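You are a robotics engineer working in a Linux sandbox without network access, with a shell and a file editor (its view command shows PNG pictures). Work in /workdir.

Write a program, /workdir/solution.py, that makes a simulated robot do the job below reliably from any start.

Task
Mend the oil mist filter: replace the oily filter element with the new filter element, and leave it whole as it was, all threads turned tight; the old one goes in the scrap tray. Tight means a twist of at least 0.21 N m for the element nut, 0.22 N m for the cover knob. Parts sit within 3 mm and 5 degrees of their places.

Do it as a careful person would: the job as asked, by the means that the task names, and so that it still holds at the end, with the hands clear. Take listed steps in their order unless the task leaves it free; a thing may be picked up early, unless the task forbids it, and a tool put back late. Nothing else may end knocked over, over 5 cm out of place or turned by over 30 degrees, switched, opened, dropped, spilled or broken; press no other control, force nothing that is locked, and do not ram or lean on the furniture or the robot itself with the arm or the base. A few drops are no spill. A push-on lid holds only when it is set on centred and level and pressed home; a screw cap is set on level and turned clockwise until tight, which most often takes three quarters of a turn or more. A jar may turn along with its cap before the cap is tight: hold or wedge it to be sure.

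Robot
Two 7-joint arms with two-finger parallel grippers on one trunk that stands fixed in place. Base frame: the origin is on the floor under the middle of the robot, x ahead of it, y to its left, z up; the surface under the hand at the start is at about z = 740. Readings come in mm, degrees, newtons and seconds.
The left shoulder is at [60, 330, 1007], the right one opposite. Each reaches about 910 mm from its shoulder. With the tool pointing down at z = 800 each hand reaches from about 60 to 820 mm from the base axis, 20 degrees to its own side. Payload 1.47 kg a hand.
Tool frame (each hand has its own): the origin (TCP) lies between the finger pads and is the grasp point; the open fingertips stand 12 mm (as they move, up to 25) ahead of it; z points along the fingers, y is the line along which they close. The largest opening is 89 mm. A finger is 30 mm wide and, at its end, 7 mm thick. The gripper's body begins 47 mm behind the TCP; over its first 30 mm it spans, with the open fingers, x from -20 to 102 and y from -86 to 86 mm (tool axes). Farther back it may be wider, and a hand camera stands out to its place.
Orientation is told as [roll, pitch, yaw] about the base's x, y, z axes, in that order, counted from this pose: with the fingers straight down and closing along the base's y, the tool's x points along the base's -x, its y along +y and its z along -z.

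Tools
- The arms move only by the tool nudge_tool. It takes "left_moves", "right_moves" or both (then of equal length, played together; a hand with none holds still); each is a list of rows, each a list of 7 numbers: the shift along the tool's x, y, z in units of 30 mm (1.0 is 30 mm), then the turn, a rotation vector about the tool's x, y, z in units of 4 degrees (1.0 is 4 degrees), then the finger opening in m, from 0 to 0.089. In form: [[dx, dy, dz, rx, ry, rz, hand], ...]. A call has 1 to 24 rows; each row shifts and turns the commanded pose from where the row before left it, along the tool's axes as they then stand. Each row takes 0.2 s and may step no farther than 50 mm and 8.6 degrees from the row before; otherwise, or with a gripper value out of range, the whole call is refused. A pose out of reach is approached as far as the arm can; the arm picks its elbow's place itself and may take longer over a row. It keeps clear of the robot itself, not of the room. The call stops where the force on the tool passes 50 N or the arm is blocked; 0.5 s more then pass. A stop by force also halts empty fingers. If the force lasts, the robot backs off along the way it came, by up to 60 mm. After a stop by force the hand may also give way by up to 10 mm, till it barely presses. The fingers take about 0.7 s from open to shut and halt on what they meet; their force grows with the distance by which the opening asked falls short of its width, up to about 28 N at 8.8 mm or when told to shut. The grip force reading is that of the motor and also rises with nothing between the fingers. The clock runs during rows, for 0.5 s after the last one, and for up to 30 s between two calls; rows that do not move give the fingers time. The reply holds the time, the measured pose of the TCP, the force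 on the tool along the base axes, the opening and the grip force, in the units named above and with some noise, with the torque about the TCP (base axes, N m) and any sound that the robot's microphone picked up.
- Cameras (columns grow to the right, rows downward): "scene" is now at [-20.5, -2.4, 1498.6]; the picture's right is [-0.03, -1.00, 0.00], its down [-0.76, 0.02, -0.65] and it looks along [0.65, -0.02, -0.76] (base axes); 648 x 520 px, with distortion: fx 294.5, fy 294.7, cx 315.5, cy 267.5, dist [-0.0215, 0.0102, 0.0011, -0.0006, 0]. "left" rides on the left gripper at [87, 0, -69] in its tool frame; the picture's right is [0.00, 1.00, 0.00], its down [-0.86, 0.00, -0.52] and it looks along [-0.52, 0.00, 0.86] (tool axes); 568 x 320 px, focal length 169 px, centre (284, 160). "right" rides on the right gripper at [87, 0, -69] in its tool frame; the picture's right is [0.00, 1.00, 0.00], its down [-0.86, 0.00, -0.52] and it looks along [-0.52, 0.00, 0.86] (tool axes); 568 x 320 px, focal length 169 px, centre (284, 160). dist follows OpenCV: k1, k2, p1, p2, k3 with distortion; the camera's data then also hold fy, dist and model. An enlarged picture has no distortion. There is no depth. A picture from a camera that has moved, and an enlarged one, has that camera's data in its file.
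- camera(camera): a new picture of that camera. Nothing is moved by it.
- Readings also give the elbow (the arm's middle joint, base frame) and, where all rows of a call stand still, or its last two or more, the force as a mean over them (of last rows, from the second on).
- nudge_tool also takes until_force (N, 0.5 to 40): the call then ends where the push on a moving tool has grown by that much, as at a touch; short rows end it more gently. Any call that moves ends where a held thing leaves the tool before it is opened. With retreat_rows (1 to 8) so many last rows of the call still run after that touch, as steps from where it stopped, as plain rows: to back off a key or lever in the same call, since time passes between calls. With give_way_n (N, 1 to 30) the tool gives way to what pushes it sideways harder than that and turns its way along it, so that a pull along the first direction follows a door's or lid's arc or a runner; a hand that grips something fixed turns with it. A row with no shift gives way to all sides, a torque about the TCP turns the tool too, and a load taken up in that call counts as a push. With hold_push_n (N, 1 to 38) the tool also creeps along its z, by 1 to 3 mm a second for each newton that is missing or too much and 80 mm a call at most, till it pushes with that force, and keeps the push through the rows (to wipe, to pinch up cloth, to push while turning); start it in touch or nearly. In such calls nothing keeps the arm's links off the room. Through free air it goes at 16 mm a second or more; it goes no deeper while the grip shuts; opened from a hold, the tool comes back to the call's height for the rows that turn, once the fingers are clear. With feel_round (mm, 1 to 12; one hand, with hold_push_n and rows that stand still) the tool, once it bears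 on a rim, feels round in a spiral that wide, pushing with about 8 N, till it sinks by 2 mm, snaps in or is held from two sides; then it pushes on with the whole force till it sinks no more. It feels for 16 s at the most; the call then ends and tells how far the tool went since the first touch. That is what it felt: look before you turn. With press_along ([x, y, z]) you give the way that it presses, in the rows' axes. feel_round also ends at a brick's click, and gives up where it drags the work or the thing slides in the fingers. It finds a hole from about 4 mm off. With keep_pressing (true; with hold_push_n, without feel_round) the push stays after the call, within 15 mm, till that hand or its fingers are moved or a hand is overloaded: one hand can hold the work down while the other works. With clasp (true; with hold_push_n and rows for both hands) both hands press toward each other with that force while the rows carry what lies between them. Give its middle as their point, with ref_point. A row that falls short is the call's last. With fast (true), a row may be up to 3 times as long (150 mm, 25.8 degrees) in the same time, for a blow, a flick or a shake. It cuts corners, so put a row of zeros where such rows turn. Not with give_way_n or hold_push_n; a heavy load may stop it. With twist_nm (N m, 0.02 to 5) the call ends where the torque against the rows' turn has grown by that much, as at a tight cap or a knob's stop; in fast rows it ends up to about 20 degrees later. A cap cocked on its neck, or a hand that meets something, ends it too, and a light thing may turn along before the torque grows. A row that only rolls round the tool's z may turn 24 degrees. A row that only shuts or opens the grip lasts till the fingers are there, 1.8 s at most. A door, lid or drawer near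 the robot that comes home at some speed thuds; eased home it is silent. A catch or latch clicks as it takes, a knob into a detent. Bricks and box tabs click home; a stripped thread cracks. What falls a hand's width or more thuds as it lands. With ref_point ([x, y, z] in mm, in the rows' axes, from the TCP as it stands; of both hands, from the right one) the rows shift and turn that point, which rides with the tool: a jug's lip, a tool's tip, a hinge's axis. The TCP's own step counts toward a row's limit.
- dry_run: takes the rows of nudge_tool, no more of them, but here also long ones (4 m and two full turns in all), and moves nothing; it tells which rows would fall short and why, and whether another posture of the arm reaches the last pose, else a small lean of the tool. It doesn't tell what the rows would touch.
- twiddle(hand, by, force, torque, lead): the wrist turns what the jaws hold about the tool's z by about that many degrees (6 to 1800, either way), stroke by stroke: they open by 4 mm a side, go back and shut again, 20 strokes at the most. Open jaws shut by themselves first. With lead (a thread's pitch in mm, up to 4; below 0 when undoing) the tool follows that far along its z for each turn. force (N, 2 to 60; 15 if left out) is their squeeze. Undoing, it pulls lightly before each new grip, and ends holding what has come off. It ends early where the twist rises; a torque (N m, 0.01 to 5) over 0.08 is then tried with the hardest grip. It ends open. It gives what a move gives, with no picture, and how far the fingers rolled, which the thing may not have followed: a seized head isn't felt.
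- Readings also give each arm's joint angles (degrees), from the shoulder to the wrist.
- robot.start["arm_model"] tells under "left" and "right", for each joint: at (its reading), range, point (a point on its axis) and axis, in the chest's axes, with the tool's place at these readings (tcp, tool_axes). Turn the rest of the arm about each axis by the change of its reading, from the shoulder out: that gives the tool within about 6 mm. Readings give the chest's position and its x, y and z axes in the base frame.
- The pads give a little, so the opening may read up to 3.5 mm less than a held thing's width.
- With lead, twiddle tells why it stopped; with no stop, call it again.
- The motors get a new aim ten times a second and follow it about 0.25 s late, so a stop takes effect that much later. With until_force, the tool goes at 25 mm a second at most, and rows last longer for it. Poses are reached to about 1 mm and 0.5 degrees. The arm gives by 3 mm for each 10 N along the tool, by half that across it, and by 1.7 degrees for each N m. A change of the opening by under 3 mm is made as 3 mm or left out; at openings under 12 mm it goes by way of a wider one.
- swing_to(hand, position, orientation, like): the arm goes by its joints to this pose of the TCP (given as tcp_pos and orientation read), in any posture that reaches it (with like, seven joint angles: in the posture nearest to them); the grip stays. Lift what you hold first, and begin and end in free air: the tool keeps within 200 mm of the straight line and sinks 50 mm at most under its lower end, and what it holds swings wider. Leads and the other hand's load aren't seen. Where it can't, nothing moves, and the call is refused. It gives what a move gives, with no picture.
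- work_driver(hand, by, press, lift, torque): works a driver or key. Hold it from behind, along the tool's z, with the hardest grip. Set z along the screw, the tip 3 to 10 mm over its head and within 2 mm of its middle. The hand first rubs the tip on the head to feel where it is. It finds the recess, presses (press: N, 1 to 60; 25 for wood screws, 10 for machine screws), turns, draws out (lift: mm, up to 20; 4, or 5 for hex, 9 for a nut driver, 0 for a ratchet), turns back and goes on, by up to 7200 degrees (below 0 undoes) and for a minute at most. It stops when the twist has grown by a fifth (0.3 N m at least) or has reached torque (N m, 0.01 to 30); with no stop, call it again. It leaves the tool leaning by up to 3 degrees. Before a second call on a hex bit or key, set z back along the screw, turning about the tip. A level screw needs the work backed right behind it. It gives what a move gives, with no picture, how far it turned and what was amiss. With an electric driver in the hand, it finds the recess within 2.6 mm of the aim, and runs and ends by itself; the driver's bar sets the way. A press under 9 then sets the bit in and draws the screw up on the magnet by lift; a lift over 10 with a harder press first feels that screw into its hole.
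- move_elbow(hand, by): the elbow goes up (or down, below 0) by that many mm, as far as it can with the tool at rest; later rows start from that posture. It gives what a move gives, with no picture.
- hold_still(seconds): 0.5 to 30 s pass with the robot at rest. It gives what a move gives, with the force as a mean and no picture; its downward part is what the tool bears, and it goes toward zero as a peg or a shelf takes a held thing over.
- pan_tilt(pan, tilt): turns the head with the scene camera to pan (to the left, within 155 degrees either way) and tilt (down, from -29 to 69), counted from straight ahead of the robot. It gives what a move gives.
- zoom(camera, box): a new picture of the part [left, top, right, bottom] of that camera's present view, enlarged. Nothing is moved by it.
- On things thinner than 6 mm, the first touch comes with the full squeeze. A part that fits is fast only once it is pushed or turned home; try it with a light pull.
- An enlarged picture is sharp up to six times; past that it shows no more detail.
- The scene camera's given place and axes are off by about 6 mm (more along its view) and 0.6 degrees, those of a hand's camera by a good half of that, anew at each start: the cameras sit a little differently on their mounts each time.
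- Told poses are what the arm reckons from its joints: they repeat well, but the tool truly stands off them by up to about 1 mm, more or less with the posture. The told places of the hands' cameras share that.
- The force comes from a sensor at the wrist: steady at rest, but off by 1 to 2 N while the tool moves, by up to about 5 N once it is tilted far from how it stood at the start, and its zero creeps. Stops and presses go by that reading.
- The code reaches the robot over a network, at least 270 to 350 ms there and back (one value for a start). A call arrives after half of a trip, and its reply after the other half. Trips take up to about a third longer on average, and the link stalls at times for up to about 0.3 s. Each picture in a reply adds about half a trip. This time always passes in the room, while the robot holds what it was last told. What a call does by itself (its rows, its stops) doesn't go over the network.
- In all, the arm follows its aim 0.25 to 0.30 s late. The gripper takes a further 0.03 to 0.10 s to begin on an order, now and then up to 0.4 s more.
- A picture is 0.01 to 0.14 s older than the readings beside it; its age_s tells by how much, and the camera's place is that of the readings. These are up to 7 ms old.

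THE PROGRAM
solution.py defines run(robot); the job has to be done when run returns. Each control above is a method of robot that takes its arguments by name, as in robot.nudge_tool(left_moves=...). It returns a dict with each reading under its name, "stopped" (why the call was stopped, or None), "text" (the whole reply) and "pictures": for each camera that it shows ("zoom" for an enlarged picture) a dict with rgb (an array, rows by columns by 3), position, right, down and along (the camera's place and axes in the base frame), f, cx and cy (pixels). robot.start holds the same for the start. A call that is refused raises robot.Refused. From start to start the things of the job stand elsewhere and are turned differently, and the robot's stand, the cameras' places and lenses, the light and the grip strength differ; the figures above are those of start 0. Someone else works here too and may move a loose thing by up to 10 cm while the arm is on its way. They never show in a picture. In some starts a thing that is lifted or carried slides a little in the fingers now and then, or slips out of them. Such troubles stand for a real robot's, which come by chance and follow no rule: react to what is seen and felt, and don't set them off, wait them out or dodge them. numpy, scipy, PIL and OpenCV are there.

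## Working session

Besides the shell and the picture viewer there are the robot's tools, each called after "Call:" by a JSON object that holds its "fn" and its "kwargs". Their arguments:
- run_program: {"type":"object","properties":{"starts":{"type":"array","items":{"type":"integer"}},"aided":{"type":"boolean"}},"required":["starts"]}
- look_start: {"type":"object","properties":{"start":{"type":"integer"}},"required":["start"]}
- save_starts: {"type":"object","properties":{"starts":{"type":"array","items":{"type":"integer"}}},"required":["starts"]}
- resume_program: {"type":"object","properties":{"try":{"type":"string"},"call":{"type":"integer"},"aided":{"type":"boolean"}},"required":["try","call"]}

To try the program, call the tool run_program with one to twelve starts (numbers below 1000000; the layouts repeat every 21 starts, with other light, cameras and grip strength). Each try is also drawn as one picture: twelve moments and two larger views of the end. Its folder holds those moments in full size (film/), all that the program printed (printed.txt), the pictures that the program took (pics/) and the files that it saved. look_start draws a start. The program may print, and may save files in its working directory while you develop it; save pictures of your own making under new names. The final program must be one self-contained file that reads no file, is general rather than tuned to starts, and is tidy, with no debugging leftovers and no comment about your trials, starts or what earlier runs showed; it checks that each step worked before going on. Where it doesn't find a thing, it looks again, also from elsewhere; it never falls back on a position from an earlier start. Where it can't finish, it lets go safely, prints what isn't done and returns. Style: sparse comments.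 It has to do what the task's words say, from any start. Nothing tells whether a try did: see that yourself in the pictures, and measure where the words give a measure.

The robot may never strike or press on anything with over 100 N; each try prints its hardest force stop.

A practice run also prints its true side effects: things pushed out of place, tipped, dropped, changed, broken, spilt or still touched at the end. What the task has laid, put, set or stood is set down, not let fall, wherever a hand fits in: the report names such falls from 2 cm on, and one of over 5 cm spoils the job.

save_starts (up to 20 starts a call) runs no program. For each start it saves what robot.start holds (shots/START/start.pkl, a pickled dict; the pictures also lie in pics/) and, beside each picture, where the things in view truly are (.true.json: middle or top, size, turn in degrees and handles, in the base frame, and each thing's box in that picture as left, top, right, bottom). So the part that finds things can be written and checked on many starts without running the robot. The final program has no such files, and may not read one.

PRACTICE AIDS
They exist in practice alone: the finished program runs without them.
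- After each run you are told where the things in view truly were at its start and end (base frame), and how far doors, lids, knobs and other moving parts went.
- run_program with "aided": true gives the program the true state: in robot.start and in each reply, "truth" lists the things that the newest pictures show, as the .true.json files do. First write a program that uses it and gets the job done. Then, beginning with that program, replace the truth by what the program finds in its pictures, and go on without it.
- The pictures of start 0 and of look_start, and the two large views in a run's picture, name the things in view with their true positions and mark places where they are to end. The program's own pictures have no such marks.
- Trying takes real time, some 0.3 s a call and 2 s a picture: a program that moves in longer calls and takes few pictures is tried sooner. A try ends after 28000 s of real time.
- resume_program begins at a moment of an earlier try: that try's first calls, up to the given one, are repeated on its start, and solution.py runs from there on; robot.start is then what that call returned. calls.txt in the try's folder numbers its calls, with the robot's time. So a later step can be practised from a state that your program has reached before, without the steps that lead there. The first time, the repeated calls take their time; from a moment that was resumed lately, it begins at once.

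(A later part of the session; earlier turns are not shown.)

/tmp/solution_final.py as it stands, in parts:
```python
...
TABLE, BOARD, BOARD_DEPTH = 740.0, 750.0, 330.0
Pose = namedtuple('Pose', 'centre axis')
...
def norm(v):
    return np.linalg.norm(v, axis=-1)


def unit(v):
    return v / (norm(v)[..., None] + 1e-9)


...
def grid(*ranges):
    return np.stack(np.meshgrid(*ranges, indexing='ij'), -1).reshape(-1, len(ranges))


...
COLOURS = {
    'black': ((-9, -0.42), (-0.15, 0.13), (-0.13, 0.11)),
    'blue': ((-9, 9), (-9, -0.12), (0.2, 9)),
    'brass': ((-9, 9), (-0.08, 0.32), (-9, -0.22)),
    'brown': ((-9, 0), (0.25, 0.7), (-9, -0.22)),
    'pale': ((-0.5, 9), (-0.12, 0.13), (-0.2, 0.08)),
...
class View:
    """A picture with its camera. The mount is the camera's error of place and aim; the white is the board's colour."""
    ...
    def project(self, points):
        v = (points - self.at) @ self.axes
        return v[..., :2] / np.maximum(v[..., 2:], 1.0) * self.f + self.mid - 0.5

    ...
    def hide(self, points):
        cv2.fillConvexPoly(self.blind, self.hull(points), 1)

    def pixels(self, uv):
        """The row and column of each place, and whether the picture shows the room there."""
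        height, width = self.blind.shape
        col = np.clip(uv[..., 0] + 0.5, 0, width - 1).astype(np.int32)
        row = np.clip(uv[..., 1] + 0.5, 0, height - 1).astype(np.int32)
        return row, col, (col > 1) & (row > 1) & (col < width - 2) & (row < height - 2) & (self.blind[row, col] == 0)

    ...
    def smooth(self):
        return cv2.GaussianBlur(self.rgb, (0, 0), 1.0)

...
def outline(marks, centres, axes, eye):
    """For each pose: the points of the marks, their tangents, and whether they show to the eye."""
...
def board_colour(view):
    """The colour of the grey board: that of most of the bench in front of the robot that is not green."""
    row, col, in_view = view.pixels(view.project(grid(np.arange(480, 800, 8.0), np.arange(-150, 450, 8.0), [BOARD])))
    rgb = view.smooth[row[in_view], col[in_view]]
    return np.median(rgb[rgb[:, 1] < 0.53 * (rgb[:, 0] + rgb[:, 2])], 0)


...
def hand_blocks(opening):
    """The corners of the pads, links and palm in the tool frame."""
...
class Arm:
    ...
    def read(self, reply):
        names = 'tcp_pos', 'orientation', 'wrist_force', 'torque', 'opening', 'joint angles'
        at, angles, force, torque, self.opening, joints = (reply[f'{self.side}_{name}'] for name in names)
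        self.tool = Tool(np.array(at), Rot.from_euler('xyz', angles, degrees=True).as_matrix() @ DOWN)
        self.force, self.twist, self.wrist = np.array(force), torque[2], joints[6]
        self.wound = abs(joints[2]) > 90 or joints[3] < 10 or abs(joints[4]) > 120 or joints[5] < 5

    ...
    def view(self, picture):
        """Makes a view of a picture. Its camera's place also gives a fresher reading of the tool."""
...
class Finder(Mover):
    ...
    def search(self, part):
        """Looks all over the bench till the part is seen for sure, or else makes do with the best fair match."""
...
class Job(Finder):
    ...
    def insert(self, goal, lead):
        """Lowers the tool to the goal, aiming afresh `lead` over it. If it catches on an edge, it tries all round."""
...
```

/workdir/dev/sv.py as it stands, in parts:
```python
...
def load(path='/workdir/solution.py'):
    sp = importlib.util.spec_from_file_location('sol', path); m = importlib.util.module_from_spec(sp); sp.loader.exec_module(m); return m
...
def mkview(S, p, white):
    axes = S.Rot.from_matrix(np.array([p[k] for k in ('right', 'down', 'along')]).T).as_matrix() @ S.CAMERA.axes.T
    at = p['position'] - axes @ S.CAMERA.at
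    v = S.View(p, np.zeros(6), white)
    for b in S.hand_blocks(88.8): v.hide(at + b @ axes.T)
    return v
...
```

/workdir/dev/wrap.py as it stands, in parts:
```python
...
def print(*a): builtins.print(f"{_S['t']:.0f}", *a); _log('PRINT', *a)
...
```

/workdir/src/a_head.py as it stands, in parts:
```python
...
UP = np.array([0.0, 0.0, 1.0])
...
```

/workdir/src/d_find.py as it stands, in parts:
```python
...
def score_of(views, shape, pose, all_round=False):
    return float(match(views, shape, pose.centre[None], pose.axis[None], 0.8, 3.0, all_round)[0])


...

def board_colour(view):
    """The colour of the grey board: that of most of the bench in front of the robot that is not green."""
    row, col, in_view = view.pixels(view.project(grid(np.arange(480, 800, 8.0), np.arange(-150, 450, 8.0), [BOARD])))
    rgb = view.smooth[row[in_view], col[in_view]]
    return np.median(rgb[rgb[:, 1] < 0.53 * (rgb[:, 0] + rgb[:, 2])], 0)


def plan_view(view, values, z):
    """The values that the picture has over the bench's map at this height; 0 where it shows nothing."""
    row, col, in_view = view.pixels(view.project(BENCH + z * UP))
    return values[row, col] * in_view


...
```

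View /tmp/m.png

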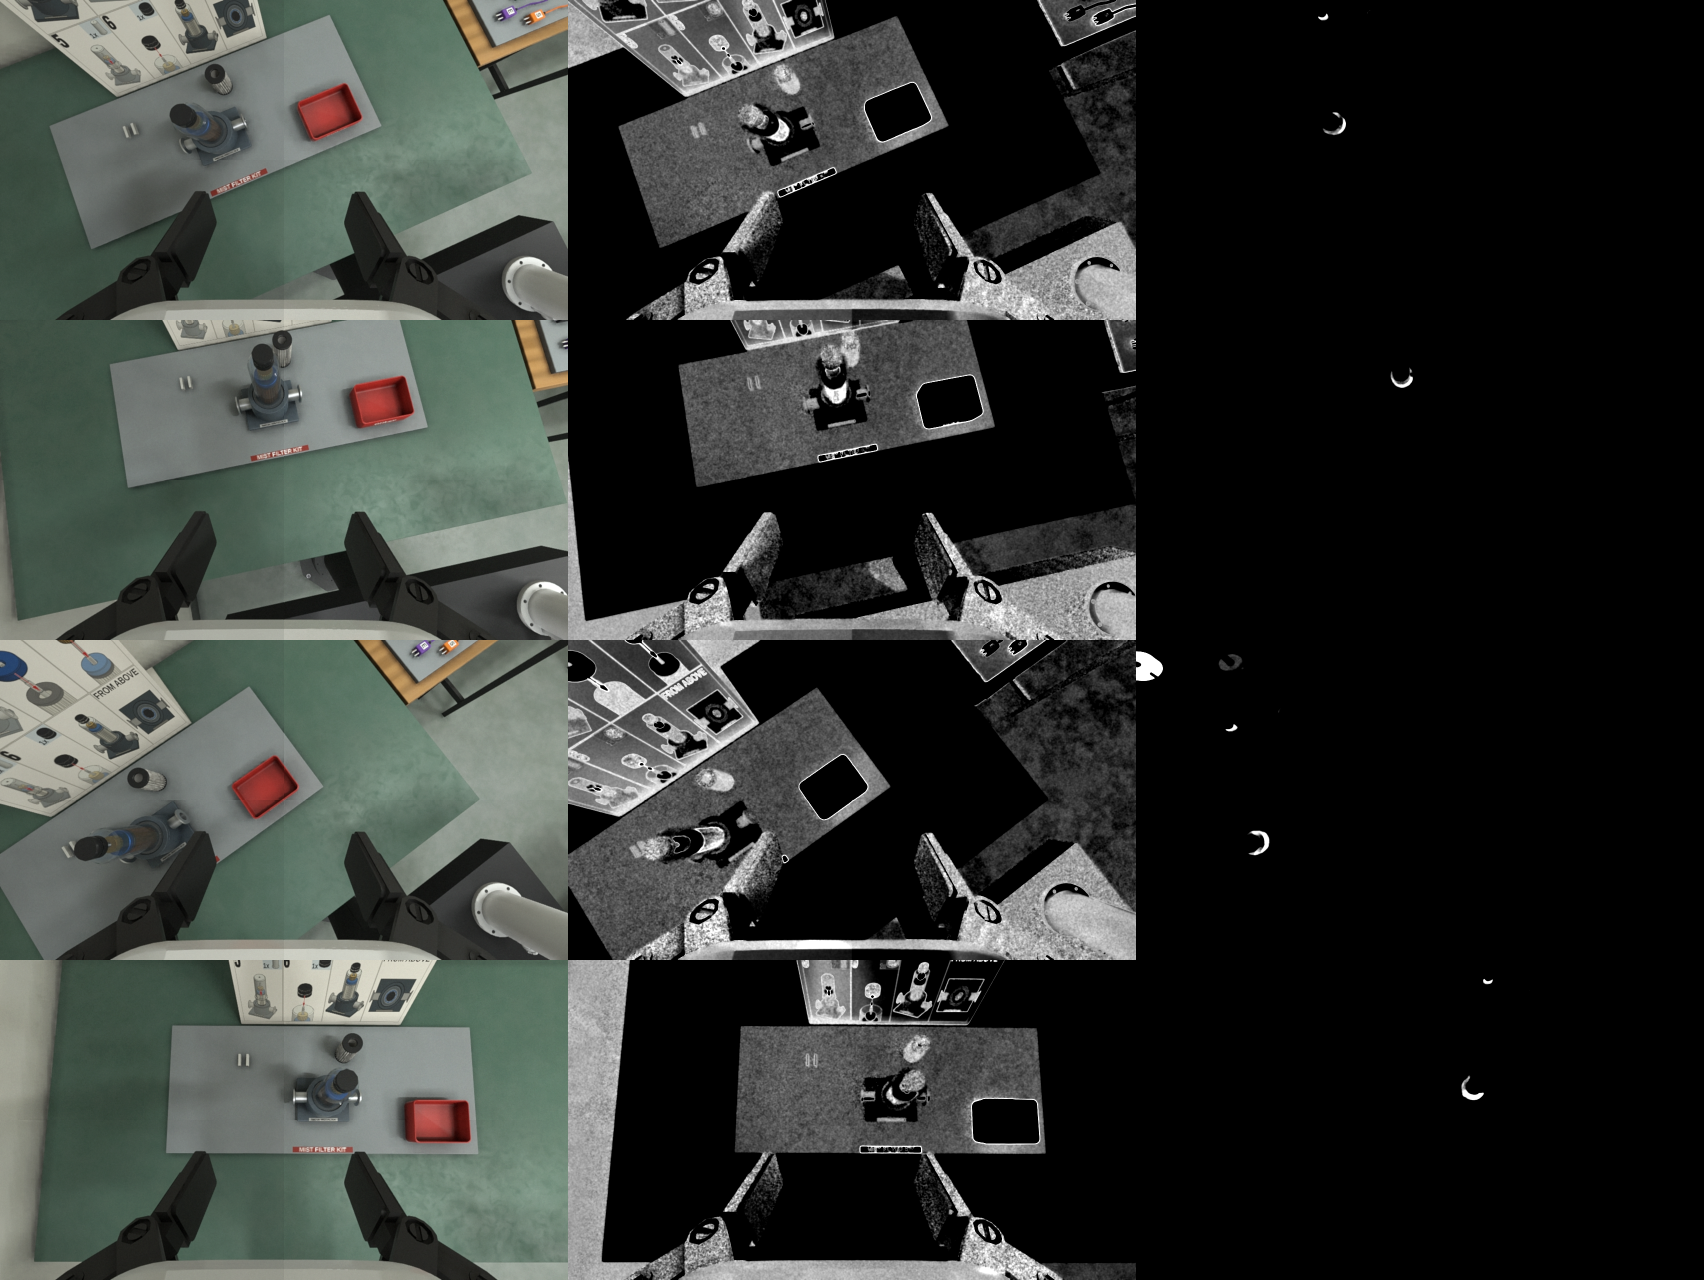

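```bash
cd /workdir; cat > dev/sv2.py <<'E'
import sys, glob, numpy as np, re
sys.path.insert(0, 'dev'); from sv import *
S = load('/tmp/solution_final.py')
def new_white(view):
    row, col, ok = view.pixels(view.project(S.grid(np.arange(480, 800, 8.0), np.arange(-150, 450, 8.0), [S.BOARD])))
    rgb = view.smooth[row[ok], col[ok]]
    tint = np.log((rgb[:, ::2] + 4) / (rgb[:, 1:2] + 4))
    alike = S.norm(tint - tint[::10, None]) < 0.05
    n = alike.sum(1); best = alike[n.argmax()]
    return rgb, tint, best
for d in sorted(sum((glob.glob(f'runs/{r}_start*') for r in sys.argv[1:]), [])):
    fs = [f for f in sorted(glob.glob(d + '/pics/0*_left.png')) if '/000_' not in f]
    if not fs: continue
    v = mkview(S, pic(fs[0]), np.ones(3)); old = S.board_colour(v)
    rgb, tint, best = new_white(v); t = np.median(tint[best], 0)
    ng = rgb[:, 1] < 0.53 * (rgb[:, 0] + rgb[:, 2])
    to = np.log((old[::2] + 4) / (old[1] + 4))
    g = rgb[best]; ratio = np.median(g[:, 1] / (g[:, 0] + g[:, 2]))
    print(d[5:], 'old', old.round(), 'mode tint', t.round(3), 'bias', (to - t).round(3), 'share', best.mean().round(2), 'notgreen', ng.mean().round(2), 'g/(r+b)', ratio.round(3), 'G', np.median(g[:, 1]).round())
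E
python3 dev/sv2.py 021 022 029 030 032 033
```

```text
021_start1001 old [122. 126. 129.] mode tint [-0.055  0.026] bias [ 0.03  -0.003] share 0.8 notgreen 0.94 g/(r+b) 0.507 G 131.0
021_start10010 old [124. 130. 135.] mode tint [-0.076  0.035] bias [ 0.031 -0.003] share 0.8 notgreen 0.93 g/(r+b) 0.51 G 137.0
021_start11011 old [125. 130. 132.] mode tint [-0.074  0.017] bias [ 0.03  -0.002] share 0.85 notgreen 0.99 g/(r+b) 0.514 G 136.0
021_start20 old [135. 139. 139.] mode tint [-0.049  0.007] bias [ 0.022 -0.003] share 0.78 notgreen 0.92 g/(r+b) 0.511 G 143.0
021_start2002 old [119. 112. 103.] mode tint [ 0.022 -0.09 ] bias [0.029 0.003] share 0.83 notgreen 0.97 g/(r+b) 0.517 G 117.0
021_start3003 old [126. 126. 129.] mode tint [-0.041  0.02 ] bias [0.04 0.  ] share 0.84 notgreen 0.99 g/(r+b) 0.505 G 133.0
021_start4004 old [114. 111. 109.] mode tint [-0.002 -0.021] bias [ 0.028 -0.003] share 0.79 notgreen 0.92 g/(r+b) 0.506 G 116.0
021_start5005 old [135. 131. 125.] mode tint [ 0.001 -0.05 ] bias [0.03  0.003] share 0.83 notgreen 0.97 g/(r+b) 0.513 G 136.0
021_start6006 old [174. 169. 162.] mode tint [ 0.003 -0.04 ] bias [ 0.028 -0.004] share 0.83 notgreen 0.98 g/(r+b) 0.51 G 176.0
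021_start7007 old [146. 137. 126.] mode tint [ 0.037 -0.073] bias [ 0.024 -0.009] share 0.8 notgreen 0.94 g/(r+b) 0.509 G 142.0
021_start8008 old [128. 127. 125.] mode tint [-0.024 -0.012] bias [ 0.03  -0.002] share 0.84 notgreen 0.98 g/(r+b) 0.509 G 132.0
021_start9009 old [133. 123. 116.] mode tint [ 0.036 -0.054] bias [ 0.038 -0.004] share 0.83 notgreen 0.98 g/(r+b) 0.504 G 131.0
022_start2101 old [128. 124. 120.] mode tint [-0.015 -0.027] bias [ 0.045 -0.007] share 0.83 notgreen 0.99 g/(r+b) 0.511 G 133.0
022_start2102 old [120. 117. 115.] mode tint [-0.001 -0.017] bias [ 0.023 -0.004] share 0.8 notgreen 0.94 g/(r+b) 0.505 G 122.0
022_start2103 old [139. 136. 131.] mode tint [-0.015 -0.03 ] bias [ 0.033 -0.004] share 0.83 notgreen 0.98 g/(r+b) 0.512 G 143.0
022_start2104 old [134. 131. 136.] mode tint [-0.012  0.037] bias [ 0.034 -0.003] share 0.64 notgreen 0.79 g/(r+b) 0.493 G 138.0
022_start2105 old [142. 140. 143.] mode tint [-0.033  0.027] bias [ 0.049 -0.004] share 0.84 notgreen 0.99 g/(r+b) 0.502 G 149.0
022_start2106 old [110. 116. 121.] mode tint [-0.082  0.043] bias [ 0.033 -0.001] share 0.84 notgreen 0.99 g/(r+b) 0.51 G 122.0
022_start2108 old [124. 118. 112.] mode tint [-0.008 -0.042] bias [ 0.054 -0.012] share 0.61 notgreen 0.8 g/(r+b) 0.514 G 125.0
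022_start2109 old [127. 124. 118.] mode tint [-0.01 -0.04] bias [ 0.031 -0.006] share 0.82 notgreen 0.96 g/(r+b) 0.513 G 130.0
022_start2110 old [136. 140. 138.] mode tint [-0.03  -0.007] bias [ 0.006 -0.006] share 0.7 notgreen 0.8 g/(r+b) 0.509 G 143.0
022_start2111 old [117. 116. 115.] mode tint [-0.03  -0.005] bias [ 0.037 -0.006] share 0.79 notgreen 0.93 g/(r+b) 0.509 G 123.0
022_start2112 old [137. 138. 141.] mode tint [-0.032  0.021] bias [ 0.025 -0.003] share 0.79 notgreen 0.93 g/(r+b) 0.503 G 144.0
022_start2113 old [109. 110. 115.] mode tint [-0.073  0.046] bias [ 0.067 -0.006] share 0.62 notgreen 0.8 g/(r+b) 0.507 G 119.0
029_start3009 old [172. 173. 168.] mode tint [-0.039 -0.029] bias [ 0.03  -0.004] share 0.83 notgreen 0.98 g/(r+b) 0.518 G 181.0
029_start3020 old [151. 131. 120.] mode tint [ 0.089 -0.075] bias [ 0.048 -0.011] share 0.59 notgreen 0.79 g/(r+b) 0.495 G 138.0
029_start3031 old [127. 127. 130.] mode tint [-0.032  0.026] bias [0.033 0.002] share 0.84 notgreen 0.99 g/(r+b) 0.501 G 133.0
029_start3063 old [124. 127. 131.] mode tint [-0.099  0.045] bias [ 0.082 -0.007] share 0.6 notgreen 0.79 g/(r+b) 0.513 G 138.0
029_start3064 old [135. 129. 126.] mode tint [ 0.011 -0.025] bias [ 0.027 -0.005] share 0.79 notgreen 0.93 g/(r+b) 0.504 G 135.0
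029_start3071 old [129. 125. 118.] mode tint [ 0.002 -0.041] bias [ 0.032 -0.009] share 0.81 notgreen 0.98 g/(r+b) 0.51 G 131.0
029_start3072 old [120. 120. 121.] mode tint [-0.033  0.01 ] bias [ 0.04  -0.002] share 0.83 notgreen 0.99 g/(r+b) 0.506 G 127.0
029_start3081 old [128. 128. 134.] mode tint [-0.022  0.041] bias [0.02  0.001] share 0.78 notgreen 0.93 g/(r+b) 0.495 G 132.0
029_start3090 old [103. 100.  97.] mode tint [-0.021 -0.03 ] bias [ 0.049 -0.004] share 0.83 notgreen 0.99 g/(r+b) 0.514 G 106.0
029_start3091 old [ 89.  94. 101.] mode tint [-0.087  0.07 ] bias [ 0.036 -0.004] share 0.67 notgreen 0.81 g/(r+b) 0.503 G 99.0
029_start3097 old [107. 108. 108.] mode tint [-0.022 -0.002] bias [ 0.007 -0.003] share 0.7 notgreen 0.81 g/(r+b) 0.506 G 113.0
029_start3100 old [129. 121. 123.] mode tint [-0.013  0.022] bias [ 0.072 -0.006] share 0.62 notgreen 0.79 g/(r+b) 0.498 G 130.0
030_start42001 old [151. 151. 154.] mode tint [-0.035  0.019] bias [ 0.034 -0.003] share 0.83 notgreen 0.99 g/(r+b) 0.504 G 158.0
030_start42002 old [109. 109. 111.] mode tint [-0.031  0.016] bias [ 0.025 -0.006] share 0.8 notgreen 0.94 g/(r+b) 0.504 G 114.0
030_start42003 old [128. 133. 133.] mode tint [-0.063  0.003] bias [ 0.031 -0.004] share 0.83 notgreen 0.97 g/(r+b) 0.515 G 139.0
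030_start42004 old [114. 117. 122.] mode tint [-0.06   0.047] bias [ 0.037 -0.006] share 0.66 notgreen 0.8 g/(r+b) 0.502 G 123.0
030_start42005 old [132. 124. 115.] mode tint [ 0.022 -0.066] bias [ 0.035 -0.008] share 0.83 notgreen 0.99 g/(r+b) 0.511 G 131.0
030_start42006 old [137. 140. 144.] mode tint [-0.041  0.024] bias [ 0.021 -0.   ] share 0.84 notgreen 0.99 g/(r+b) 0.504 G 146.0
030_start42008 old [109. 107. 112.] mode tint [-0.034  0.045] bias [ 0.049 -0.004] share 0.6 notgreen 0.8 g/(r+b) 0.497 G 114.0
030_start42009 old [114. 115. 114.] mode tint [-0.022 -0.004] bias [ 0.018 -0.   ] share 0.82 notgreen 0.97 g/(r+b) 0.507 G 119.0
030_start42010 old [128. 129. 127.] mode tint [-0.006 -0.01 ] bias [ 0.003 -0.006] share 0.7 notgreen 0.81 g/(r+b) 0.504 G 132.0
030_start42011 old [130. 132. 130.] mode tint [-0.031 -0.011] bias [ 0.018 -0.004] share 0.8 notgreen 0.93 g/(r+b) 0.511 G 136.0
030_start42012 old [134. 130. 126.] mode tint [-0.001 -0.028] bias [ 0.03  -0.007] share 0.79 notgreen 0.93 g/(r+b) 0.508 G 136.0
030_start42013 old [131. 145. 153.] mode tint [-0.167  0.049] bias [0.069 0.002] share 0.61 notgreen 0.51 g/(r+b) 0.528 G 133.0
032_start2104 old [134. 131. 136.] mode tint [-0.012  0.038] bias [ 0.036 -0.003] share 0.64 notgreen 0.79 g/(r+b) 0.493 G 138.0
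032_start2112 old [137. 138. 141.] mode tint [-0.032  0.021] bias [ 0.025 -0.003] share 0.78 notgreen 0.93 g/(r+b) 0.503 G 144.0
032_start42002 old [109. 109. 111.] mode tint [-0.031  0.016] bias [ 0.026 -0.004] share 0.79 notgreen 0.94 g/(r+b) 0.504 G 114.0
032_start42003 old [128. 133. 133.] mode tint [-0.063  0.003] bias [ 0.031 -0.004] share 0.83 notgreen 0.97 g/(r+b) 0.515 G 139.0
032_start42016 old [131. 119. 109.] mode tint [ 0.03  -0.079] bias [ 0.059 -0.007] share 0.6 notgreen 0.79 g/(r+b) 0.512 G 126.0
032_start42019 old [131. 127. 125.] mode tint [-0.003 -0.013] bias [ 0.035 -0.006] share 0.79 notgreen 0.93 g/(r+b) 0.504 G 134.0
033_start63000 old [131. 133. 131.] mode tint [-0.038 -0.01 ] bias [ 0.025 -0.003] share 0.81 notgreen 0.96 g/(r+b) 0.513 G 139.0
033_start63007 old [129. 125. 122.] mode tint [ 0.002 -0.02 ] bias [0.03  0.002] share 0.84 notgreen 0.98 g/(r+b) 0.505 G 130.0
033_start63014 old [149. 139. 127.] mode tint [ 0.044 -0.076] bias [ 0.027 -0.012] share 0.79 notgreen 0.93 g/(r+b) 0.508 G 145.0
033_start63015 old [131. 128. 124.] mode tint [-0.003 -0.024] bias [ 0.027 -0.006] share 0.79 notgreen 0.92 g/(r+b) 0.507 G 133.0
033_start63016 old [106. 110. 112.] mode tint [-0.074  0.028] bias [ 0.041 -0.007] share 0.62 notgreen 0.79 g/(r+b) 0.511 G 115.0
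033_start63017 old [125. 120. 115.] mode tint [-0.009 -0.033] bias [ 0.044 -0.008] share 0.6 notgreen 0.79 g/(r+b) 0.511 G 126.0
033_start63018 old [112. 103. 100.] mode tint [-0.046 -0.021] bias [ 0.127 -0.01 ] share 0.59 notgreen 0.78 g/(r+b) 0.518 G 116.0
033_start63019 old [122. 118. 116.] mode tint [ 0.005 -0.007] bias [ 0.03  -0.004] share 0.79 notgreen 0.93 g/(r+b) 0.501 G 123.0
033_start63020 old [131. 134. 137.] mode tint [-0.048  0.021] bias [ 0.023 -0.002] share 0.78 notgreen 0.92 g/(r+b) 0.507 G 139.0
033_start63026 old [145. 133. 125.] mode tint [ 0.047 -0.052] bias [ 0.035 -0.005] share 0.82 notgreen 0.98 g/(r+b) 0.501 G 140.0
033_start63029 old [130. 122. 112.] mode tint [ 0.009 -0.064] bias [ 0.053 -0.018] share 0.62 notgreen 0.81 g/(r+b) 0.514 G 130.0
033_start63031 old [115. 116. 111.] mode tint [-0.016 -0.038] bias [ 0.008 -0.004] share 0.68 notgreen 0.78 g/(r+b) 0.514 G 120.0
```

```bash
cd /workdir; cat dev/wrap.py; ls runs/029_start3063 | head; grep -n -B3 -A3 ' score ' runs/029_start3063/log.txt | cut -c1-220 | sed -n 1,70p; nproc; df -h /workdir | tail -1
```

```text
# ---------------- practice-only logging ----------------
import pickle, builtins, time, traceback, functools
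np.set_printoptions(precision=2, suppress=True, linewidth=250)
_LF = open('log.txt', 'w'); _LOG = []; _TR = {}; _S = dict(depth=0, t=0, job=None, stack=[])
_NAME = {'oily element': 'oily filter element', 'new element': 'new filter element'}
def _log(*a): builtins.print(f"{_S['t']:6.1f}", ' ' * _S['depth'], *a, file=_LF, flush=True)
def print(*a): builtins.print(f"{_S['t']:.0f}", *a); _log('PRINT', *a)
def _fmt(x):
    if isinstance(x, Part): return x.name
    if isinstance(x, Tool): return f"T{x.at.round(1)} b{bearing_of(x.axes[:, 1]) + 90:.0f} t{np.degrees(np.arcsin(x.axes[2, 0])):.0f}"
    if isinstance(x, Pose): return f"P{x.centre.round(1)} a{x.axis.round(2)}"
    if isinstance(x, Grasp): return f"G({_fmt(x.tool)} {x.grip.centre.round(1)} p{pitch_of(x.grip):.0f} gap{x.gap})"
    if isinstance(x, np.ndarray): return str(x.round(2)) if x.size < 8 else '[..]'
    if isinstance(x, (tuple, list)): return '(' + ' '.join(map(_fmt, x[:4])) + ')'
    if isinstance(x, float): return f'{x:.2f}'
    if isinstance(x, (View, Shape, Arm)) or callable(x): return '.'
    return str(x)
def _truth(part):
    o = _TR.get(_NAME.get(part.name, part.name))
    return f" TRUE {o['centre']} yaw{o['yaw']} tilt{o['tilt']} @{o['t']}" if o else ''
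def _trace(owner, name, enter=True):
    fn = getattr(owner, name) if isinstance(owner, type) else owner[name]
    @functools.wraps(fn)
    def g(*a, **k):
        txt = name + ' ' + ' '.join(_fmt(x) for x in a if not isinstance(x, (Mover, Arm)))
        if enter: _log('>', txt)
        _S['depth'] += 1; _S['stack'].append(name)
        try: r = fn(*a, **k)
        finally: _S['depth'] -= 1; _S['stack'].pop()
        part = [x for x in a if isinstance(x, Part)]
        extra = ''
        if name == 'measure_grip': extra = f" grip{a[0].grip.centre} p{pitch_of(a[0].grip):.1f} world {_fmt(carried(a[0].tool, a[0].grip))}"; part = [a[0].held]
        if name == 'locate_filter': extra = f" {a[0].bench.filter_at} TRUE {_TR.get('mist filter housing', {}).get('centre')}"
        if name in ('settle', 'feel'): extra = f" at {a[0].tool.at.round(1)} f{_S['f']}"
        if r is not None or extra or not enter: _log('<' if enter else '=', name if enter else txt, '->', _fmt(r) + extra + (_truth(part[0]) if part else ''))
        return r
    setattr(owner, name, g) if isinstance(owner, type) else owner.__setitem__(name, g)
for _n in 'survey calibrate_camera locate_filter locate_tray confirm examine search find achieve take_off put_on_rod insert catch_thread tighten nip_up stand_up pick park put_down let_go drag reach_round lift unwind'.split(): _trace(Job, _n)
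for _n in 'choose_grasp choose_place comes_free'.split(): _trace(Job, _n, False)
for _n in 'settle feel measure_grip'.split(): _trace(Arm, _n, False)
for _n in 'calibrate any_pose resting_poses'.split(): _trace(globals(), _n, False)
_score = score_of
def score_of(views, shape, pose, *a):
    r = _score(views, shape, pose, *a)
    if _S['stack'][-1] != 'any_pose': _log(f'score {r:.2f}', _fmt(pose))
    return r
class _Robot:
    def __init__(s, r): s.r, s.start, s.Refused, s.n = r, r.start, r.Refused, 0
    def __getattr__(s, name):
        def call(**k):
            if name == 'nudge_tool' and 'fault' in globals(): k = fault(k) or k
            r = getattr(s.r, name)(**k); s.n += 1; _S['t'] = r.get('clock', _S['t'])
            if r.get('pictures'):
                for o in r.get('truth') or []: _TR[o['name']] = dict(o, t=_S['t'])
            h = 'right' if 'right_moves' in k or k.get('hand') == 'right' else 'left'
            if name == 'dry_run':
                if 'short' in r['text']: _log('  dry', r['text'][:150])
            elif 'clock' in r:
                _S['f'] = np.array(r.get(h + '_mean force', r[h + '_wrist_force'])).round(1)
                ex = [l[:110] for l in r['text'].split('\n') if not l.startswith(('left', 'right', 'chest', 'head', 'clock'))]
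                _log(f" #{s.n} n{len(k.get(h + '_moves', []))}", r[h + '_tcp_pos'], r[h + '_orientation'], 'f', _S['f'], 'tq', r[h + '_torque'][2], 'op', r[h + '_opening'], 'q', np.round(r[h + '_joint angles'][2:]).astype(int).tolist(), *ex)
            return r
        return call
_view = Arm.view
def _v(self, picture):
    v = _view(self, picture)
    _LOG.append(dict(tag='/'.join(_S['stack'][1:]), t=_S['t'], pic=dict(picture, position=v.told_at, rgb=cv2.imencode('.png', np.clip(picture['rgb'], 0, 255).astype(np.uint8))[1]),
                     p=self.tool.at, R=self.tool.axes, open=self.opening, mount=self.mount, white=self.white, held=self.held and self.held.name, grip=self.grip and tuple(self.grip), truth=list(_TR.values())))
    _log(f'  pic {len(_LOG) - 1}')
    return v
Arm.view = _v
_init = Job.__init__
def _i(self, robot): _init(self, robot); _S['job'] = self
Job.__init__ = _i
_run = run
def run(robot):
    try: _run(_Robot(robot))
    except Exception: _log(traceback.format_exc()); builtins.print(traceback.format_exc()[-600:])
    finally: pickle.dump(_LOG, open('log.pkl', 'wb'))
calls.txt
film
film.png
log.pkl
log.txt
pics
printed.txt
solution.py
19-  34.4      pic 5
20-  38.1     #21 n11 [688.9, 230.8, 965.2] [0.0, 0.0, -68.7] f [-0.4 -0.2 -0.3] tq 0.01 op 88.8 q [-15, 69, 9, 77, 116]
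21-  38.1      pic 6
22:  38.1     score 0.60 P[689.8 230.3 908.1] a[0. 0. 1.]
23:  38.1     score 0.59 P[689.8 230.3 908.1] a[0. 0. 1.]
24:  38.1     score 0.61 P[689.8 230.3 908.1] a[0. 0. 1.]
25:  38.1     score 0.64 P[689.8 230.3 908.1] a[0. 0. 1.]
26-  38.1    = calibrate (. . . .) [689. 231. 750.] -> ([689.84 230.35 749.6 ] [ 1.94 -0.17  1.73  0.23 -0.15 -0.12] 0.59)
27-  41.1     #23 n5 [688.7, 230.8, 965.7] [-0.2, 0.0, 171.0] f [-0.6 -0.3 -0.1] tq 0.01 op 88.8 q [5, 69, -3, 76, 2]
28-  41.1  > achieve . cover knob
--
32-  41.1     > locate_filter 
33-  43.0       #24 n5 [614.2, 241.9, 951.0] [-0.2, 0.1, 171.0] f [ 0.1 -0.1 -0.1] tq 0.0 op 88.8 q [5, 96, -2, 66, 1]
34-  43.0        pic 7
35:  43.0      score 0.41 P[689.3 230.5 749.6] a[ 0. -0.  1.]
36-  43.0     < locate_filter -> . [689.29 230.47 749.6 ] TRUE [690.0, 230.0, 828.0]
37:  43.0     score 0.57 P[689.3 230.5 908.1] a[0. 0. 1.]
38-  43.0    < confirm -> P[689.3 230.5 908.1] a[0. 0. 1.] TRUE [690.0, 230.0, 908.0] yaw-90.0 tilt0 @43.0
39-  43.0   < find -> P[689.3 230.5 908.1] a[0. 0. 1.] TRUE [690.0, 230.0, 908.0] yaw-90.0 tilt0 @43.0
40-  43.0   > take_off cover knob P[689.3 230.5 908.1] a[0. 0. 1.]
--
88- 145.7       #62 n16 [601.3, 119.1, 797.9] [0.0, 0.0, 159.2] f [ 0.  -0.1 -0.2] tq 0.02 op 35.9 q [6, 101, -5, 47, 4]
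89- 145.7     = feel 799.00 -> False at [601.3 119.1 797.9] f[ 0.  -0.1 -0.2]
90- 145.7        pic 8
91: 145.7      score 0.57 P[600.1 119.5 780.1] a[ 0. -0.  1.]
92- 145.7     = measure_grip  -> None grip[-1.02  0.   17.4 ] p0.1 world P[600.1 119.5 780.1] a[ 0. -0.  1.] TRUE [601.0, 119.0, 782.0] yaw-19.0 tilt0 @145.7
93- 148.0      #64 n3 [602.1, 119.5, 798.9] [0.0, 0.0, 159.2] f [-0.2 -0.2 -0.1] tq 0.02 op 35.9 q [6, 100, -5, 47, 4]
94- 149.5       #65 n3 [602.3, 119.2, 784.3] [0.0, 0.0, 159.2] f [ 0.   0.2 -0.2] tq 0.0 op 35.9 q [6, 101, -5, 45, 4]
--
105- 155.7     = choose_grasp cover knob P[600.  120.  760.5] a[0. 0. 1.] True -> G(T[600.  120.  777.2] b-21 t0 [-0.  -0.  16.7] p0 gap52) TRUE [601.0, 119.0, 782.0] yaw-19.0 tilt0 @145.7
106- 157.7      #71 n3 [601.3, 119.6, 813.4] [0.0, 0.0, 159.2] f [0.  0.1 0.4] tq 0.01 op 52.2 q [7, 100, -5, 48, 3]
107- 157.7       pic 9
108: 157.7     score 0.60 P[603.1 118.9 760.5] a[0. 0. 1.]
109- 157.7    < confirm -> P[603.1 118.9 760.5] a[0. 0. 1.] TRUE [603.0, 119.0, 760.0] yaw-19.0 tilt0 @157.7
110- 157.7   < find -> P[603.1 118.9 760.5] a[0. 0. 1.] TRUE [603.0, 119.0, 760.0] yaw-19.0 tilt0 @157.7
111- 157.7   = choose_grasp cover knob P[603.1 118.9 760.5] a[0. 0. 1.] True -> G(T[603.1 118.9 777.2] b-21 t0 [-0.  -0.  16.7] p0 gap52) TRUE [603.0, 119.0, 760.0] yaw-19.0 tilt0 @157.7
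--
116- 157.7     > locate_filter 
117- 161.2       #74 n7 [613.8, 242.2, 949.0] [0.2, 0.1, 171.3] f [-0.3 -0.1  0.3] tq 0.0 op 52.2 q [2, 97, -1, 65, 1]
118- 161.2        pic 10
119: 161.2      score 0.45 P[689.5 230.3 749.6] a[ 0. -0.  1.]
120- 161.2     < locate_filter -> . [689.54 230.31 749.6 ] TRUE [690.0, 230.0, 828.0]
121: 161.2     score 0.37 P[689.5 230.3 849.6] a[0. 0. 1.]
122- 161.2    < confirm -> P[689.5 230.3 849.6] a[0. 0. 1.] TRUE [690.0, 230.0, 850.0] yaw-90.0 tilt0 @161.2
123- 161.2   < find -> P[689.5 230.3 849.6] a[0. 0. 1.] TRUE [690.0, 230.0, 850.0] yaw-90.0 tilt0 @161.2
124- 161.2   > take_off filter cover P[689.5 230.3 849.6] a[0. 0. 1.]
--
145- 189.2       #86 n11 [659.5, 380.2, 873.2] [0.1, 20.1, -175.2] f [-0.1  0.1 -0.3] tq -0.01 op 57.7 q [-3, 115, 2, 25, -2]
146- 189.2     = feel 874.00 -> False at [659.5 380.2 873.2] f[-0.1  0.1 -0.3]
147- 189.2        pic 11
148: 189.2      score 0.29 P[660.3 380.2 842.2] a[-0.  0.  1.]
149- 189.2     = measure_grip  -> None grip[-10.15   0.    29.17] p20.1 world P[660.3 380.2 842.2] a[-0.  0.  1.] TRUE [660.0, 380.0, 843.0] yaw-76.0 tilt0 @189.2
150- 192.2      #88 n3 [659.5, 380.2, 873.6] [0.0, 20.1, -175.2] f [ 0.2 -0.1 -0.1] tq 0.0 op 57.7 q [-3, 115, 2, 25, -2]
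151- 194.7       #89 n8 [659.5, 379.7, 835.3] [0.1, 20.1, -175.2] f [-0.1  0.  -0.5] tq 0.01 op 57.7 q [-3, 116, 3, 20, -2]
--
162- 201.2     = choose_grasp filter cover P[660. 380. 798.] a[0. 0. 1.] True -> G(T[660. 380. 828.] b35 t20 [-10.3  -0.   28.2] p20 gap84) TRUE [660.0, 380.0, 843.0] yaw-76.0 tilt0 @189.2
163- 203.8      #95 n6 [659.6, 379.5, 884.7] [-0.1, 19.8, -144.8] f [ 0.3 -0.2  0. ] tq 0.01 op 84.0 q [-16, 111, -10, 33, 41]
164- 203.8       pic 12
165: 203.8     score 0.48 P[660.  380.6 798. ] a[0. 0. 1.]
166- 203.8    < confirm -> P[660.  380.6 798. ] a[0. 0. 1.] TRUE [660.0, 380.0, 798.0] yaw-77.0 tilt0 @203.8
167- 203.8   < find -> P[660.  380.6 798. ] a[0. 0. 1.] TRUE [660.0, 380.0, 798.0] yaw-77.0 tilt0 @203.8
168- 203.8   = choose_grasp filter cover P[660.  380.6 798. ] a[0. 0. 1.] True -> G(T[660.  380.6 828. ] b35 t20 [-10.3  -0.   28.2] p20 gap84) TRUE [660.0, 380.0, 798.0] yaw-77.0 tilt0 @203.8
--
173- 203.8     > locate_filter 
174- 207.7       #98 n8 [614.7, 242.3, 920.0] [0.1, -0.2, 171.1] f [0.3 0.4 0. ] tq 0.0 op 84.0 q [-1, 99, 0, 61, 0]
175- 207.7        pic 13
176: 207.7      score 0.58 P[689.5 230.3 749.6] a[ 0. -0.  1.]
177- 207.7     < locate_filter -> . [689.46 230.28 749.6 ] TRUE [690.0, 230.0, 828.0]
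178: 207.7     score 0.62 P[689.5 230.3 877.6] a[0. 0. 1.]
179- 207.7    < confirm -> P[689.5 230.3 877.6] a[0. 0. 1.] TRUE [690.0, 230.0, 878.0] yaw-90.0 tilt0 @207.7
2
/dev/vda        252G  7.2G   75G   9% /
```

```bash
cd /workdir; cat dev/lf.py dev/light.py | head -90; ls runs | sed 's/_.*//' | uniq -c
```

```text
import sys,re,glob
for f in sorted(sum((glob.glob(f'/workdir/runs/{r}*/log.txt') for r in sys.argv[1:]),[])):
    on=False; out=[]
    for l in open(f):
        if '> locate_filter' in l: on=True; sc=[]; t=l.split()[0]
        elif on and '< locate_filter' in l:
            on=False
            if min(sc)<0.36: out.append(t+':'+'/'.join(f'{100*s:.0f}' for s in sc))
        elif on and ' score ' in l: sc.append(float(l.split()[2]))
    print(f.split('/')[-2],*out)
import pickle,glob,numpy as np,cv2,sys
R=[]
for f in sorted(glob.glob('/workdir/shots/*/start.pkl')):
    s=int(f.split('/')[-2]); rgb=np.float32(pickle.load(open(f,'rb'))['pictures']['left']['rgb'])
    sm=cv2.GaussianBlur(rgb,(0,0),1.5); g=rgb.mean(2)
    green=(sm[...,1]>0.56*(sm[...,0]+sm[...,2]))&(sm[...,1]>40)
    green=cv2.erode(green.astype(np.uint8),np.ones((9,9)))>0
    c=np.median(rgb[green],0); noise=1.48*np.median(np.abs((rgb-sm)[green]))
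    e1=np.hypot(cv2.Sobel(g,-1,1,0),cv2.Sobel(g,-1,0,1)); g2=cv2.GaussianBlur(g,(0,0),1.5); e2=np.hypot(cv2.Sobel(g2,-1,1,0),cv2.Sobel(g2,-1,0,1))
    R.append((s,c[1],np.log(c[0]/c[1]),np.log(c[2]/c[1]),100*noise/(c[1]+25),np.percentile(e1,99.5)/np.percentile(e2,99.5)))
R=np.array(R)
for k,n in enumerate(['bright','r/g','b/g','noise','sharp'],1):
    o=R[np.argsort(R[:,k])]; f=lambda a:' '.join(f'{r[0]:.0f}:{r[k]:.2f}' for r in a)
    print(n,'low',f(o[:5]),'| med %.2f |'%np.median(R[:,k]),'high',f(o[-5:]))
print(len(R))
      1 002
      1 003
      1 004
      3 005
      4 006
      1 007
      5 008
     12 009
      3 010
     12 011
     12 012
      8 013
     12 014
     12 015
      1 016
      1 017
      2 018
     12 019
      8 020
     12 021
     12 022
      4 023
     12 029
     12 030
      6 031
      6 032
     12 033
```

```bash
cd /workdir; python3 - <<'E'
import re
p='src/d_find.py'; s=open(p).read()
old=s[s.index('def board_colour'):s.index('def plan_view')]
new='''def board_colour(view):
    """The colour of the grey board, whose tint is the commonest one on the bench in front of the robot."""
    row, col, in_view = view.pixels(view.project(grid(np.arange(480, 800, 8.0), np.arange(-150, 450, 8.0), [BOARD])))
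    shades = np.log(view.smooth[row[in_view], col[in_view]] + 4)
    tints = shades - shades.mean(1, keepdims=True)
    akin = norm(tints - tints[::10, None]) < 0.04
    board = akin[akin.sum(1).argmax()]
    return np.exp(np.median(shades[board].mean(1)) + np.median(tints[board], 0)) - 4


'''
open(p,'w').write(s.replace(old,new))
E
./build.sh
cat > dev/col.py <<'E'
"""Colour features under the painted marks, and scores, old white against new."""
import sys, glob, re, pickle, collections, numpy as np, cv2
sys.path.insert(0, 'dev'); from sv import load
S = load(); O = load('/tmp/solution_final.py')
def mk(M, e, white, mount=None):
    p = dict(e['pic'], rgb=cv2.imdecode(e['pic']['rgb'], 1))
    v = M.View(p, e['mount'] if mount is None else mount, white)
    for b in M.hand_blocks(e['open']): v.hide(e['p'] + b @ e['R'].T)
    return v
def parts(M): return {p.name: p for p in (M.KNOB, M.COVER, M.NUT, M.DISC, M.OLD, M.NEW)}
def vec(s): return np.array([float(x) for x in s.split()])
def cases(d):
    L = open(d + '/log.txt').read().split('\n'); k = None
    for i, l in enumerate(L):
        m = re.search(r' pic (\d+)$', l)
        if m: k = int(m[1])
        m = re.search(r' score ([\d.]+) P\[(.*?)\] a\[(.*?)\]', l)
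        if m and i + 1 < len(L):
            n = L[i + 1]
            if '< confirm -> P' in n:
                j = max(j for j in range(i) if '> confirm' in L[j]); name = re.search(r'> confirm (.*?) P\[', L[j])[1]
                yield k, name, 'confirm', float(m[1]), vec(m[2]), S.unit(vec(m[3]))
            elif '= measure_grip' in n:
                yield k, None, 'grip', float(m[1]), vec(m[2]), S.unit(vec(m[3]))
if __name__ == '__main__':
    F = collections.defaultdict(list); R = collections.defaultdict(list)
    for d in sorted(sum((glob.glob(f'runs/{r}_start*') for r in sys.argv[1:]), [])):
        log = pickle.load(open(d + '/log.pkl', 'rb'))
        white = S.board_colour(mk(S, log[0], np.ones(3))); oldw = log[1]['white']
        for k, name, kind, sc, c, a in cases(d):
            e = log[k]; name = name or e['held']
            if not np.allclose(e['white'], oldw): continue
            part = parts(S)[name]; v = mk(S, e, white)
            R[name, kind].append((sc, S.score_of([v], part.shape, S.Pose(c, a)), d[-5:]))
            marks = part.shape.marks(3.0); marks = marks[:, marks[6] >= 0]
            if not marks.shape[1]: continue
            pts, _, shows = (x[0] for x in S.outline(marks, c[None], a[None], v.at))
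            row, col, ok = v.pixels(v.project(pts)); ok &= shows
            r, g, b = np.log((v.smooth[row, col] + 4) / (white + 4)).T
            for ci in np.unique(marks[6]):
                sel = ok & (marks[6] == ci)
                if sel.sum() > 4: F[list(S.COLOURS)[int(ci)], name, kind].append([np.median(x[sel]) for x in ((r + g + b) / 3, r - g, b - g)])
    np.set_printoptions(precision=2, suppress=True)
    for k in sorted(F):
        a = np.array(F[k]); print(k, len(a), *(np.percentile(a[:, j], [3, 50, 97]) for j in range(3)), S.COLOURS[k[0]])
    for k in sorted(R):
        a = np.array([x[:2] for x in R[k]]); print(k, len(a), 'old min/p5/med', np.percentile(a[:, 0], [0, 5, 50]), 'new', np.percentile(a[:, 1], [0, 5, 50]), 'worst drop %.2f' % (a[:, 1] - a[:, 0]).min())
E
time python3 dev/col.py 022 029; python3 dev/sv.py runs/033_start63018
```

```text
1578 lines
('black', 'cover knob', 'confirm') 118 [-1.11 -0.92 -0.53] [0.02 0.03 0.04] [-0.02 -0.    0.01] ((-9, -0.42), (-0.15, 0.13), (-0.13, 0.11))
('black', 'cover knob', 'grip') 48 [-1.45 -1.19 -0.43] [0.02 0.04 0.05] [-0.05 -0.03  0.01] ((-9, -0.42), (-0.15, 0.13), (-0.13, 0.11))
('black', 'new element', 'confirm') 47 [-1.38 -0.95 -0.77] [0.02 0.03 0.04] [-0.04 -0.01  0.  ] ((-9, -0.42), (-0.15, 0.13), (-0.13, 0.11))
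('black', 'new element', 'grip') 24 [-1.59 -1.21 -0.95] [0.02 0.03 0.04] [-0.04 -0.01  0.  ] ((-9, -0.42), (-0.15, 0.13), (-0.13, 0.11))
('black', 'oily element', 'confirm') 48 [-1.32 -0.94 -0.76] [0.02 0.03 0.04] [-0.03 -0.01  0.  ] ((-9, -0.42), (-0.15, 0.13), (-0.13, 0.11))
('black', 'oily element', 'grip') 25 [-1.79 -1.6  -1.07] [0.02 0.04 0.06] [-0.07 -0.05  0.  ] ((-9, -0.42), (-0.15, 0.13), (-0.13, 0.11))
('blue', 'pressure disc', 'confirm') 94 [-1.12 -0.64 -0.15] [-0.93 -0.86 -0.76] [0.51 0.55 0.57] ((-9, 9), (-9, -0.12), (0.2, 9))
('blue', 'pressure disc', 'grip') 48 [-1.06 -0.46 -0.07] [-0.89 -0.75 -0.7 ] [0.5  0.53 0.56] ((-9, 9), (-9, -0.12), (0.2, 9))
('brass', 'element nut', 'confirm') 119 [-0.64 -0.42  0.3 ] [0.12 0.27 0.27] [-0.88 -0.84 -0.63] ((-9, 9), (-0.08, 0.32), (-9, -0.22))
('brass', 'element nut', 'grip') 48 [-0.66 -0.41  0.08] [0.22 0.27 0.29] [-0.88 -0.84 -0.71] ((-9, 9), (-0.08, 0.32), (-9, -0.22))
('cover knob', 'confirm') 118 old min/p5/med [0.42 0.51 0.57] new [0.47 0.52 0.58] worst drop -0.01
('cover knob', 'grip') 48 old min/p5/med [0.32 0.37 0.51] new [0.34 0.4  0.51] worst drop -0.02
('element nut', 'confirm') 119 old min/p5/med [0.44 0.57 0.61] new [0.45 0.56 0.61] worst drop -0.03
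('element nut', 'grip') 48 old min/p5/med [0.45 0.47 0.53] new [0.44 0.47 0.52] worst drop -0.06
('filter cover', 'confirm') 90 old min/p5/med [0.26 0.31 0.38] new [0.27 0.3  0.38] worst drop -0.01
('filter cover', 'grip') 48 old min/p5/med [0.19 0.22 0.28] new [0.19 0.22 0.28] worst drop -0.02
('new element', 'confirm') 47 old min/p5/med [0.4  0.43 0.49] new [0.4  0.42 0.49] worst drop -0.01
('new element', 'grip') 24 old min/p5/med [0.34 0.35 0.4 ] new [0.35 0.36 0.4 ] worst drop -0.02
('oily element', 'confirm') 48 old min/p5/med [0.42 0.46 0.5 ] new [0.42 0.46 0.5 ] worst drop -0.01
('oily element', 'grip') 25 old min/p5/med [0.39 0.39 0.44] new [0.38 0.39 0.44] worst drop -0.01
('pressure disc', 'confirm') 94 old min/p5/med [0.49 0.53 0.61] new [0.49 0.53 0.61] worst drop -0.01
('pressure disc', 'grip') 48 old min/p5/med [0.52 0.54 0.62] new [0.52 0.54 0.62] worst drop -0.01
white [112.500656 117.967354 115.2962  ]
[692. 231. 750.] 0.186 (array([715.  , 236.25, 745.  ]), array([393.75, 165.  ,   5.  ])) (array([636.24993896, -37.50000763, 767.5       ]), array([62.49999237, 48.74999237, 17.5       ]))
[692. 234. 750.] 0.178 (array([717.5 , 236.25, 745.  ]), array([391.25, 165.  ,   5.  ])) (array([636.25, -37.5 , 767.5 ]), array([62.5 , 48.75, 17.5 ]))
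[695. 234. 750.] 0.275 (array([720.00001526, 236.24995422, 745.        ]), array([393.74993896, 165.        ,   5.        ])) (array([638.74993896, -37.50001526, 767.5       ]), array([64.99998474, 48.74999237, 17.5       ]))
[689. 234. 750.] 0.198 (array([712.50001526, 237.49995422, 745.        ]), array([389.99993896, 165.        ,   5.        ])) (array([635. , -35. , 767.5]), array([62.5, 50. , 17.5]))
real	0m50.706s
user	0m48.513s
sys	0m1.933s
```

```bash
cd /workdir; cat > dev/col2.py <<'E'
import sys, glob, pickle, collections, numpy as np
sys.path.insert(0, 'dev'); from col import *
F = collections.defaultdict(list)
def feats(v, pts, ok=True):
    row, col, inv = v.pixels(v.project(pts)); inv = inv & ok
    r, g, b = np.log((v.smooth[row, col] + 4) / (v.white + 4))[inv].T
    return np.array([(r + g + b) / 3, r - g, b - g]).T
for d in sorted(sum((glob.glob(f'runs/{r}_start*') for r in sys.argv[1:]), [])):
    log = pickle.load(open(d + '/log.pkl', 'rb')); white = S.board_colour(mk(S, log[0], np.ones(3)))
    for e in log[1:]:
        if not np.allclose(e['white'], log[1]['white']): continue
        T = {o['name']: o for o in e['truth'] if abs(o['t'] - e['t']) < 0.01}; v = None
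        for n, part in (('new filter element', S.NEW), ('oily filter element', S.OLD)):
            o = T.get(n)
            if not o or o['tilt'] > 3 or o['centre'][2] > 800 or e['held']: continue
            v = v or mk(S, e, white); marks = part.shape.marks(3.0); marks = marks[:, marks[6] > 0]
            pts, _, shows = (x[0] for x in S.outline(marks, np.array([o['centre']], float), S.UP[None], v.at))
            f = feats(v, pts, shows)
            if len(f) > 10: F[n].append(np.median(f, 0))
        if e is log[1]:
            v = v or mk(S, e, white)
            o = T.get('scrap') or T.get('scrap tray')
            if o: F['tray'].append(np.median(feats(v, np.array([*o['centre'][:2], 754.]) + S.grid(range(-25, 26, 5), range(-25, 26, 5), [0])), 0))
            H = np.array(T['cover knob']['centre'])
            F['table'].append(np.median(feats(v, [H[0] - 200, H[1] - 200, 740] + S.grid(range(-40, 41, 10), range(-100, 101, 10), [0])), 0))
            f = feats(v, [H[0], H[1] + 280, 750] + S.grid(range(-90, 41, 10), range(-60, 61, 10), [0])); F['board left'].append(np.median(f, 0))
np.set_printoptions(precision=2, suppress=True)
for k in F: a = np.array(F[k]); print(k, len(a), *(np.percentile(a[:, j], [3, 20, 50, 80, 97]) for j in range(3)))
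E
python3 dev/col2.py 022 029
```

```text
Traceback (most recent call last):
  File "/workdir/dev/col2.py", line 23, in <module>
    if o: F['tray'].append(np.median(feats(v, np.array([*o['centre'][:2], 754.]) + S.grid(range(-25, 26, 5), range(-25, 26, 5), [0])), 0))
                                                         ~^^^^^^^^^^
KeyError: 'centre'
```

```bash
cd /workdir; sed -i "s/np.array(\[\*o\['centre'\]\[:2\], 754.\])/np.array([*(o.get('centre') or o.get('top'))[:2], 754.])/" dev/col2.py; python3 dev/col2.py 022 029 2>&1 | tail -12
```

```text
tray 24 [-0.36 -0.31 -0.24 -0.16 -0.09] [0.71 0.74 0.82 0.92 0.98] [-0.07 -0.05 -0.03 -0.03 -0.02]
table 24 [-0.25 -0.19 -0.12 -0.04  0.03] [-0.15 -0.15 -0.14 -0.14 -0.13] [-0.1  -0.09 -0.09 -0.09 -0.08]
board left 24 [-0.35 -0.26 -0.18 -0.1   0.01] [-0. -0.  0.  0.  0.] [-0.02 -0.02 -0.02 -0.01 -0.01]
new filter element 84 [-0.86 -0.6  -0.39 -0.11  0.05] [0.03 0.04 0.04 0.05 0.05] [-0.08 -0.06 -0.05 -0.04 -0.02]
oily filter element 17 [-2.16 -2.04 -2.   -1.94 -1.83] [0.76 0.8  0.83 0.87 0.9 ] [-0.85 -0.81 -0.79 -0.73 -0.65]
```

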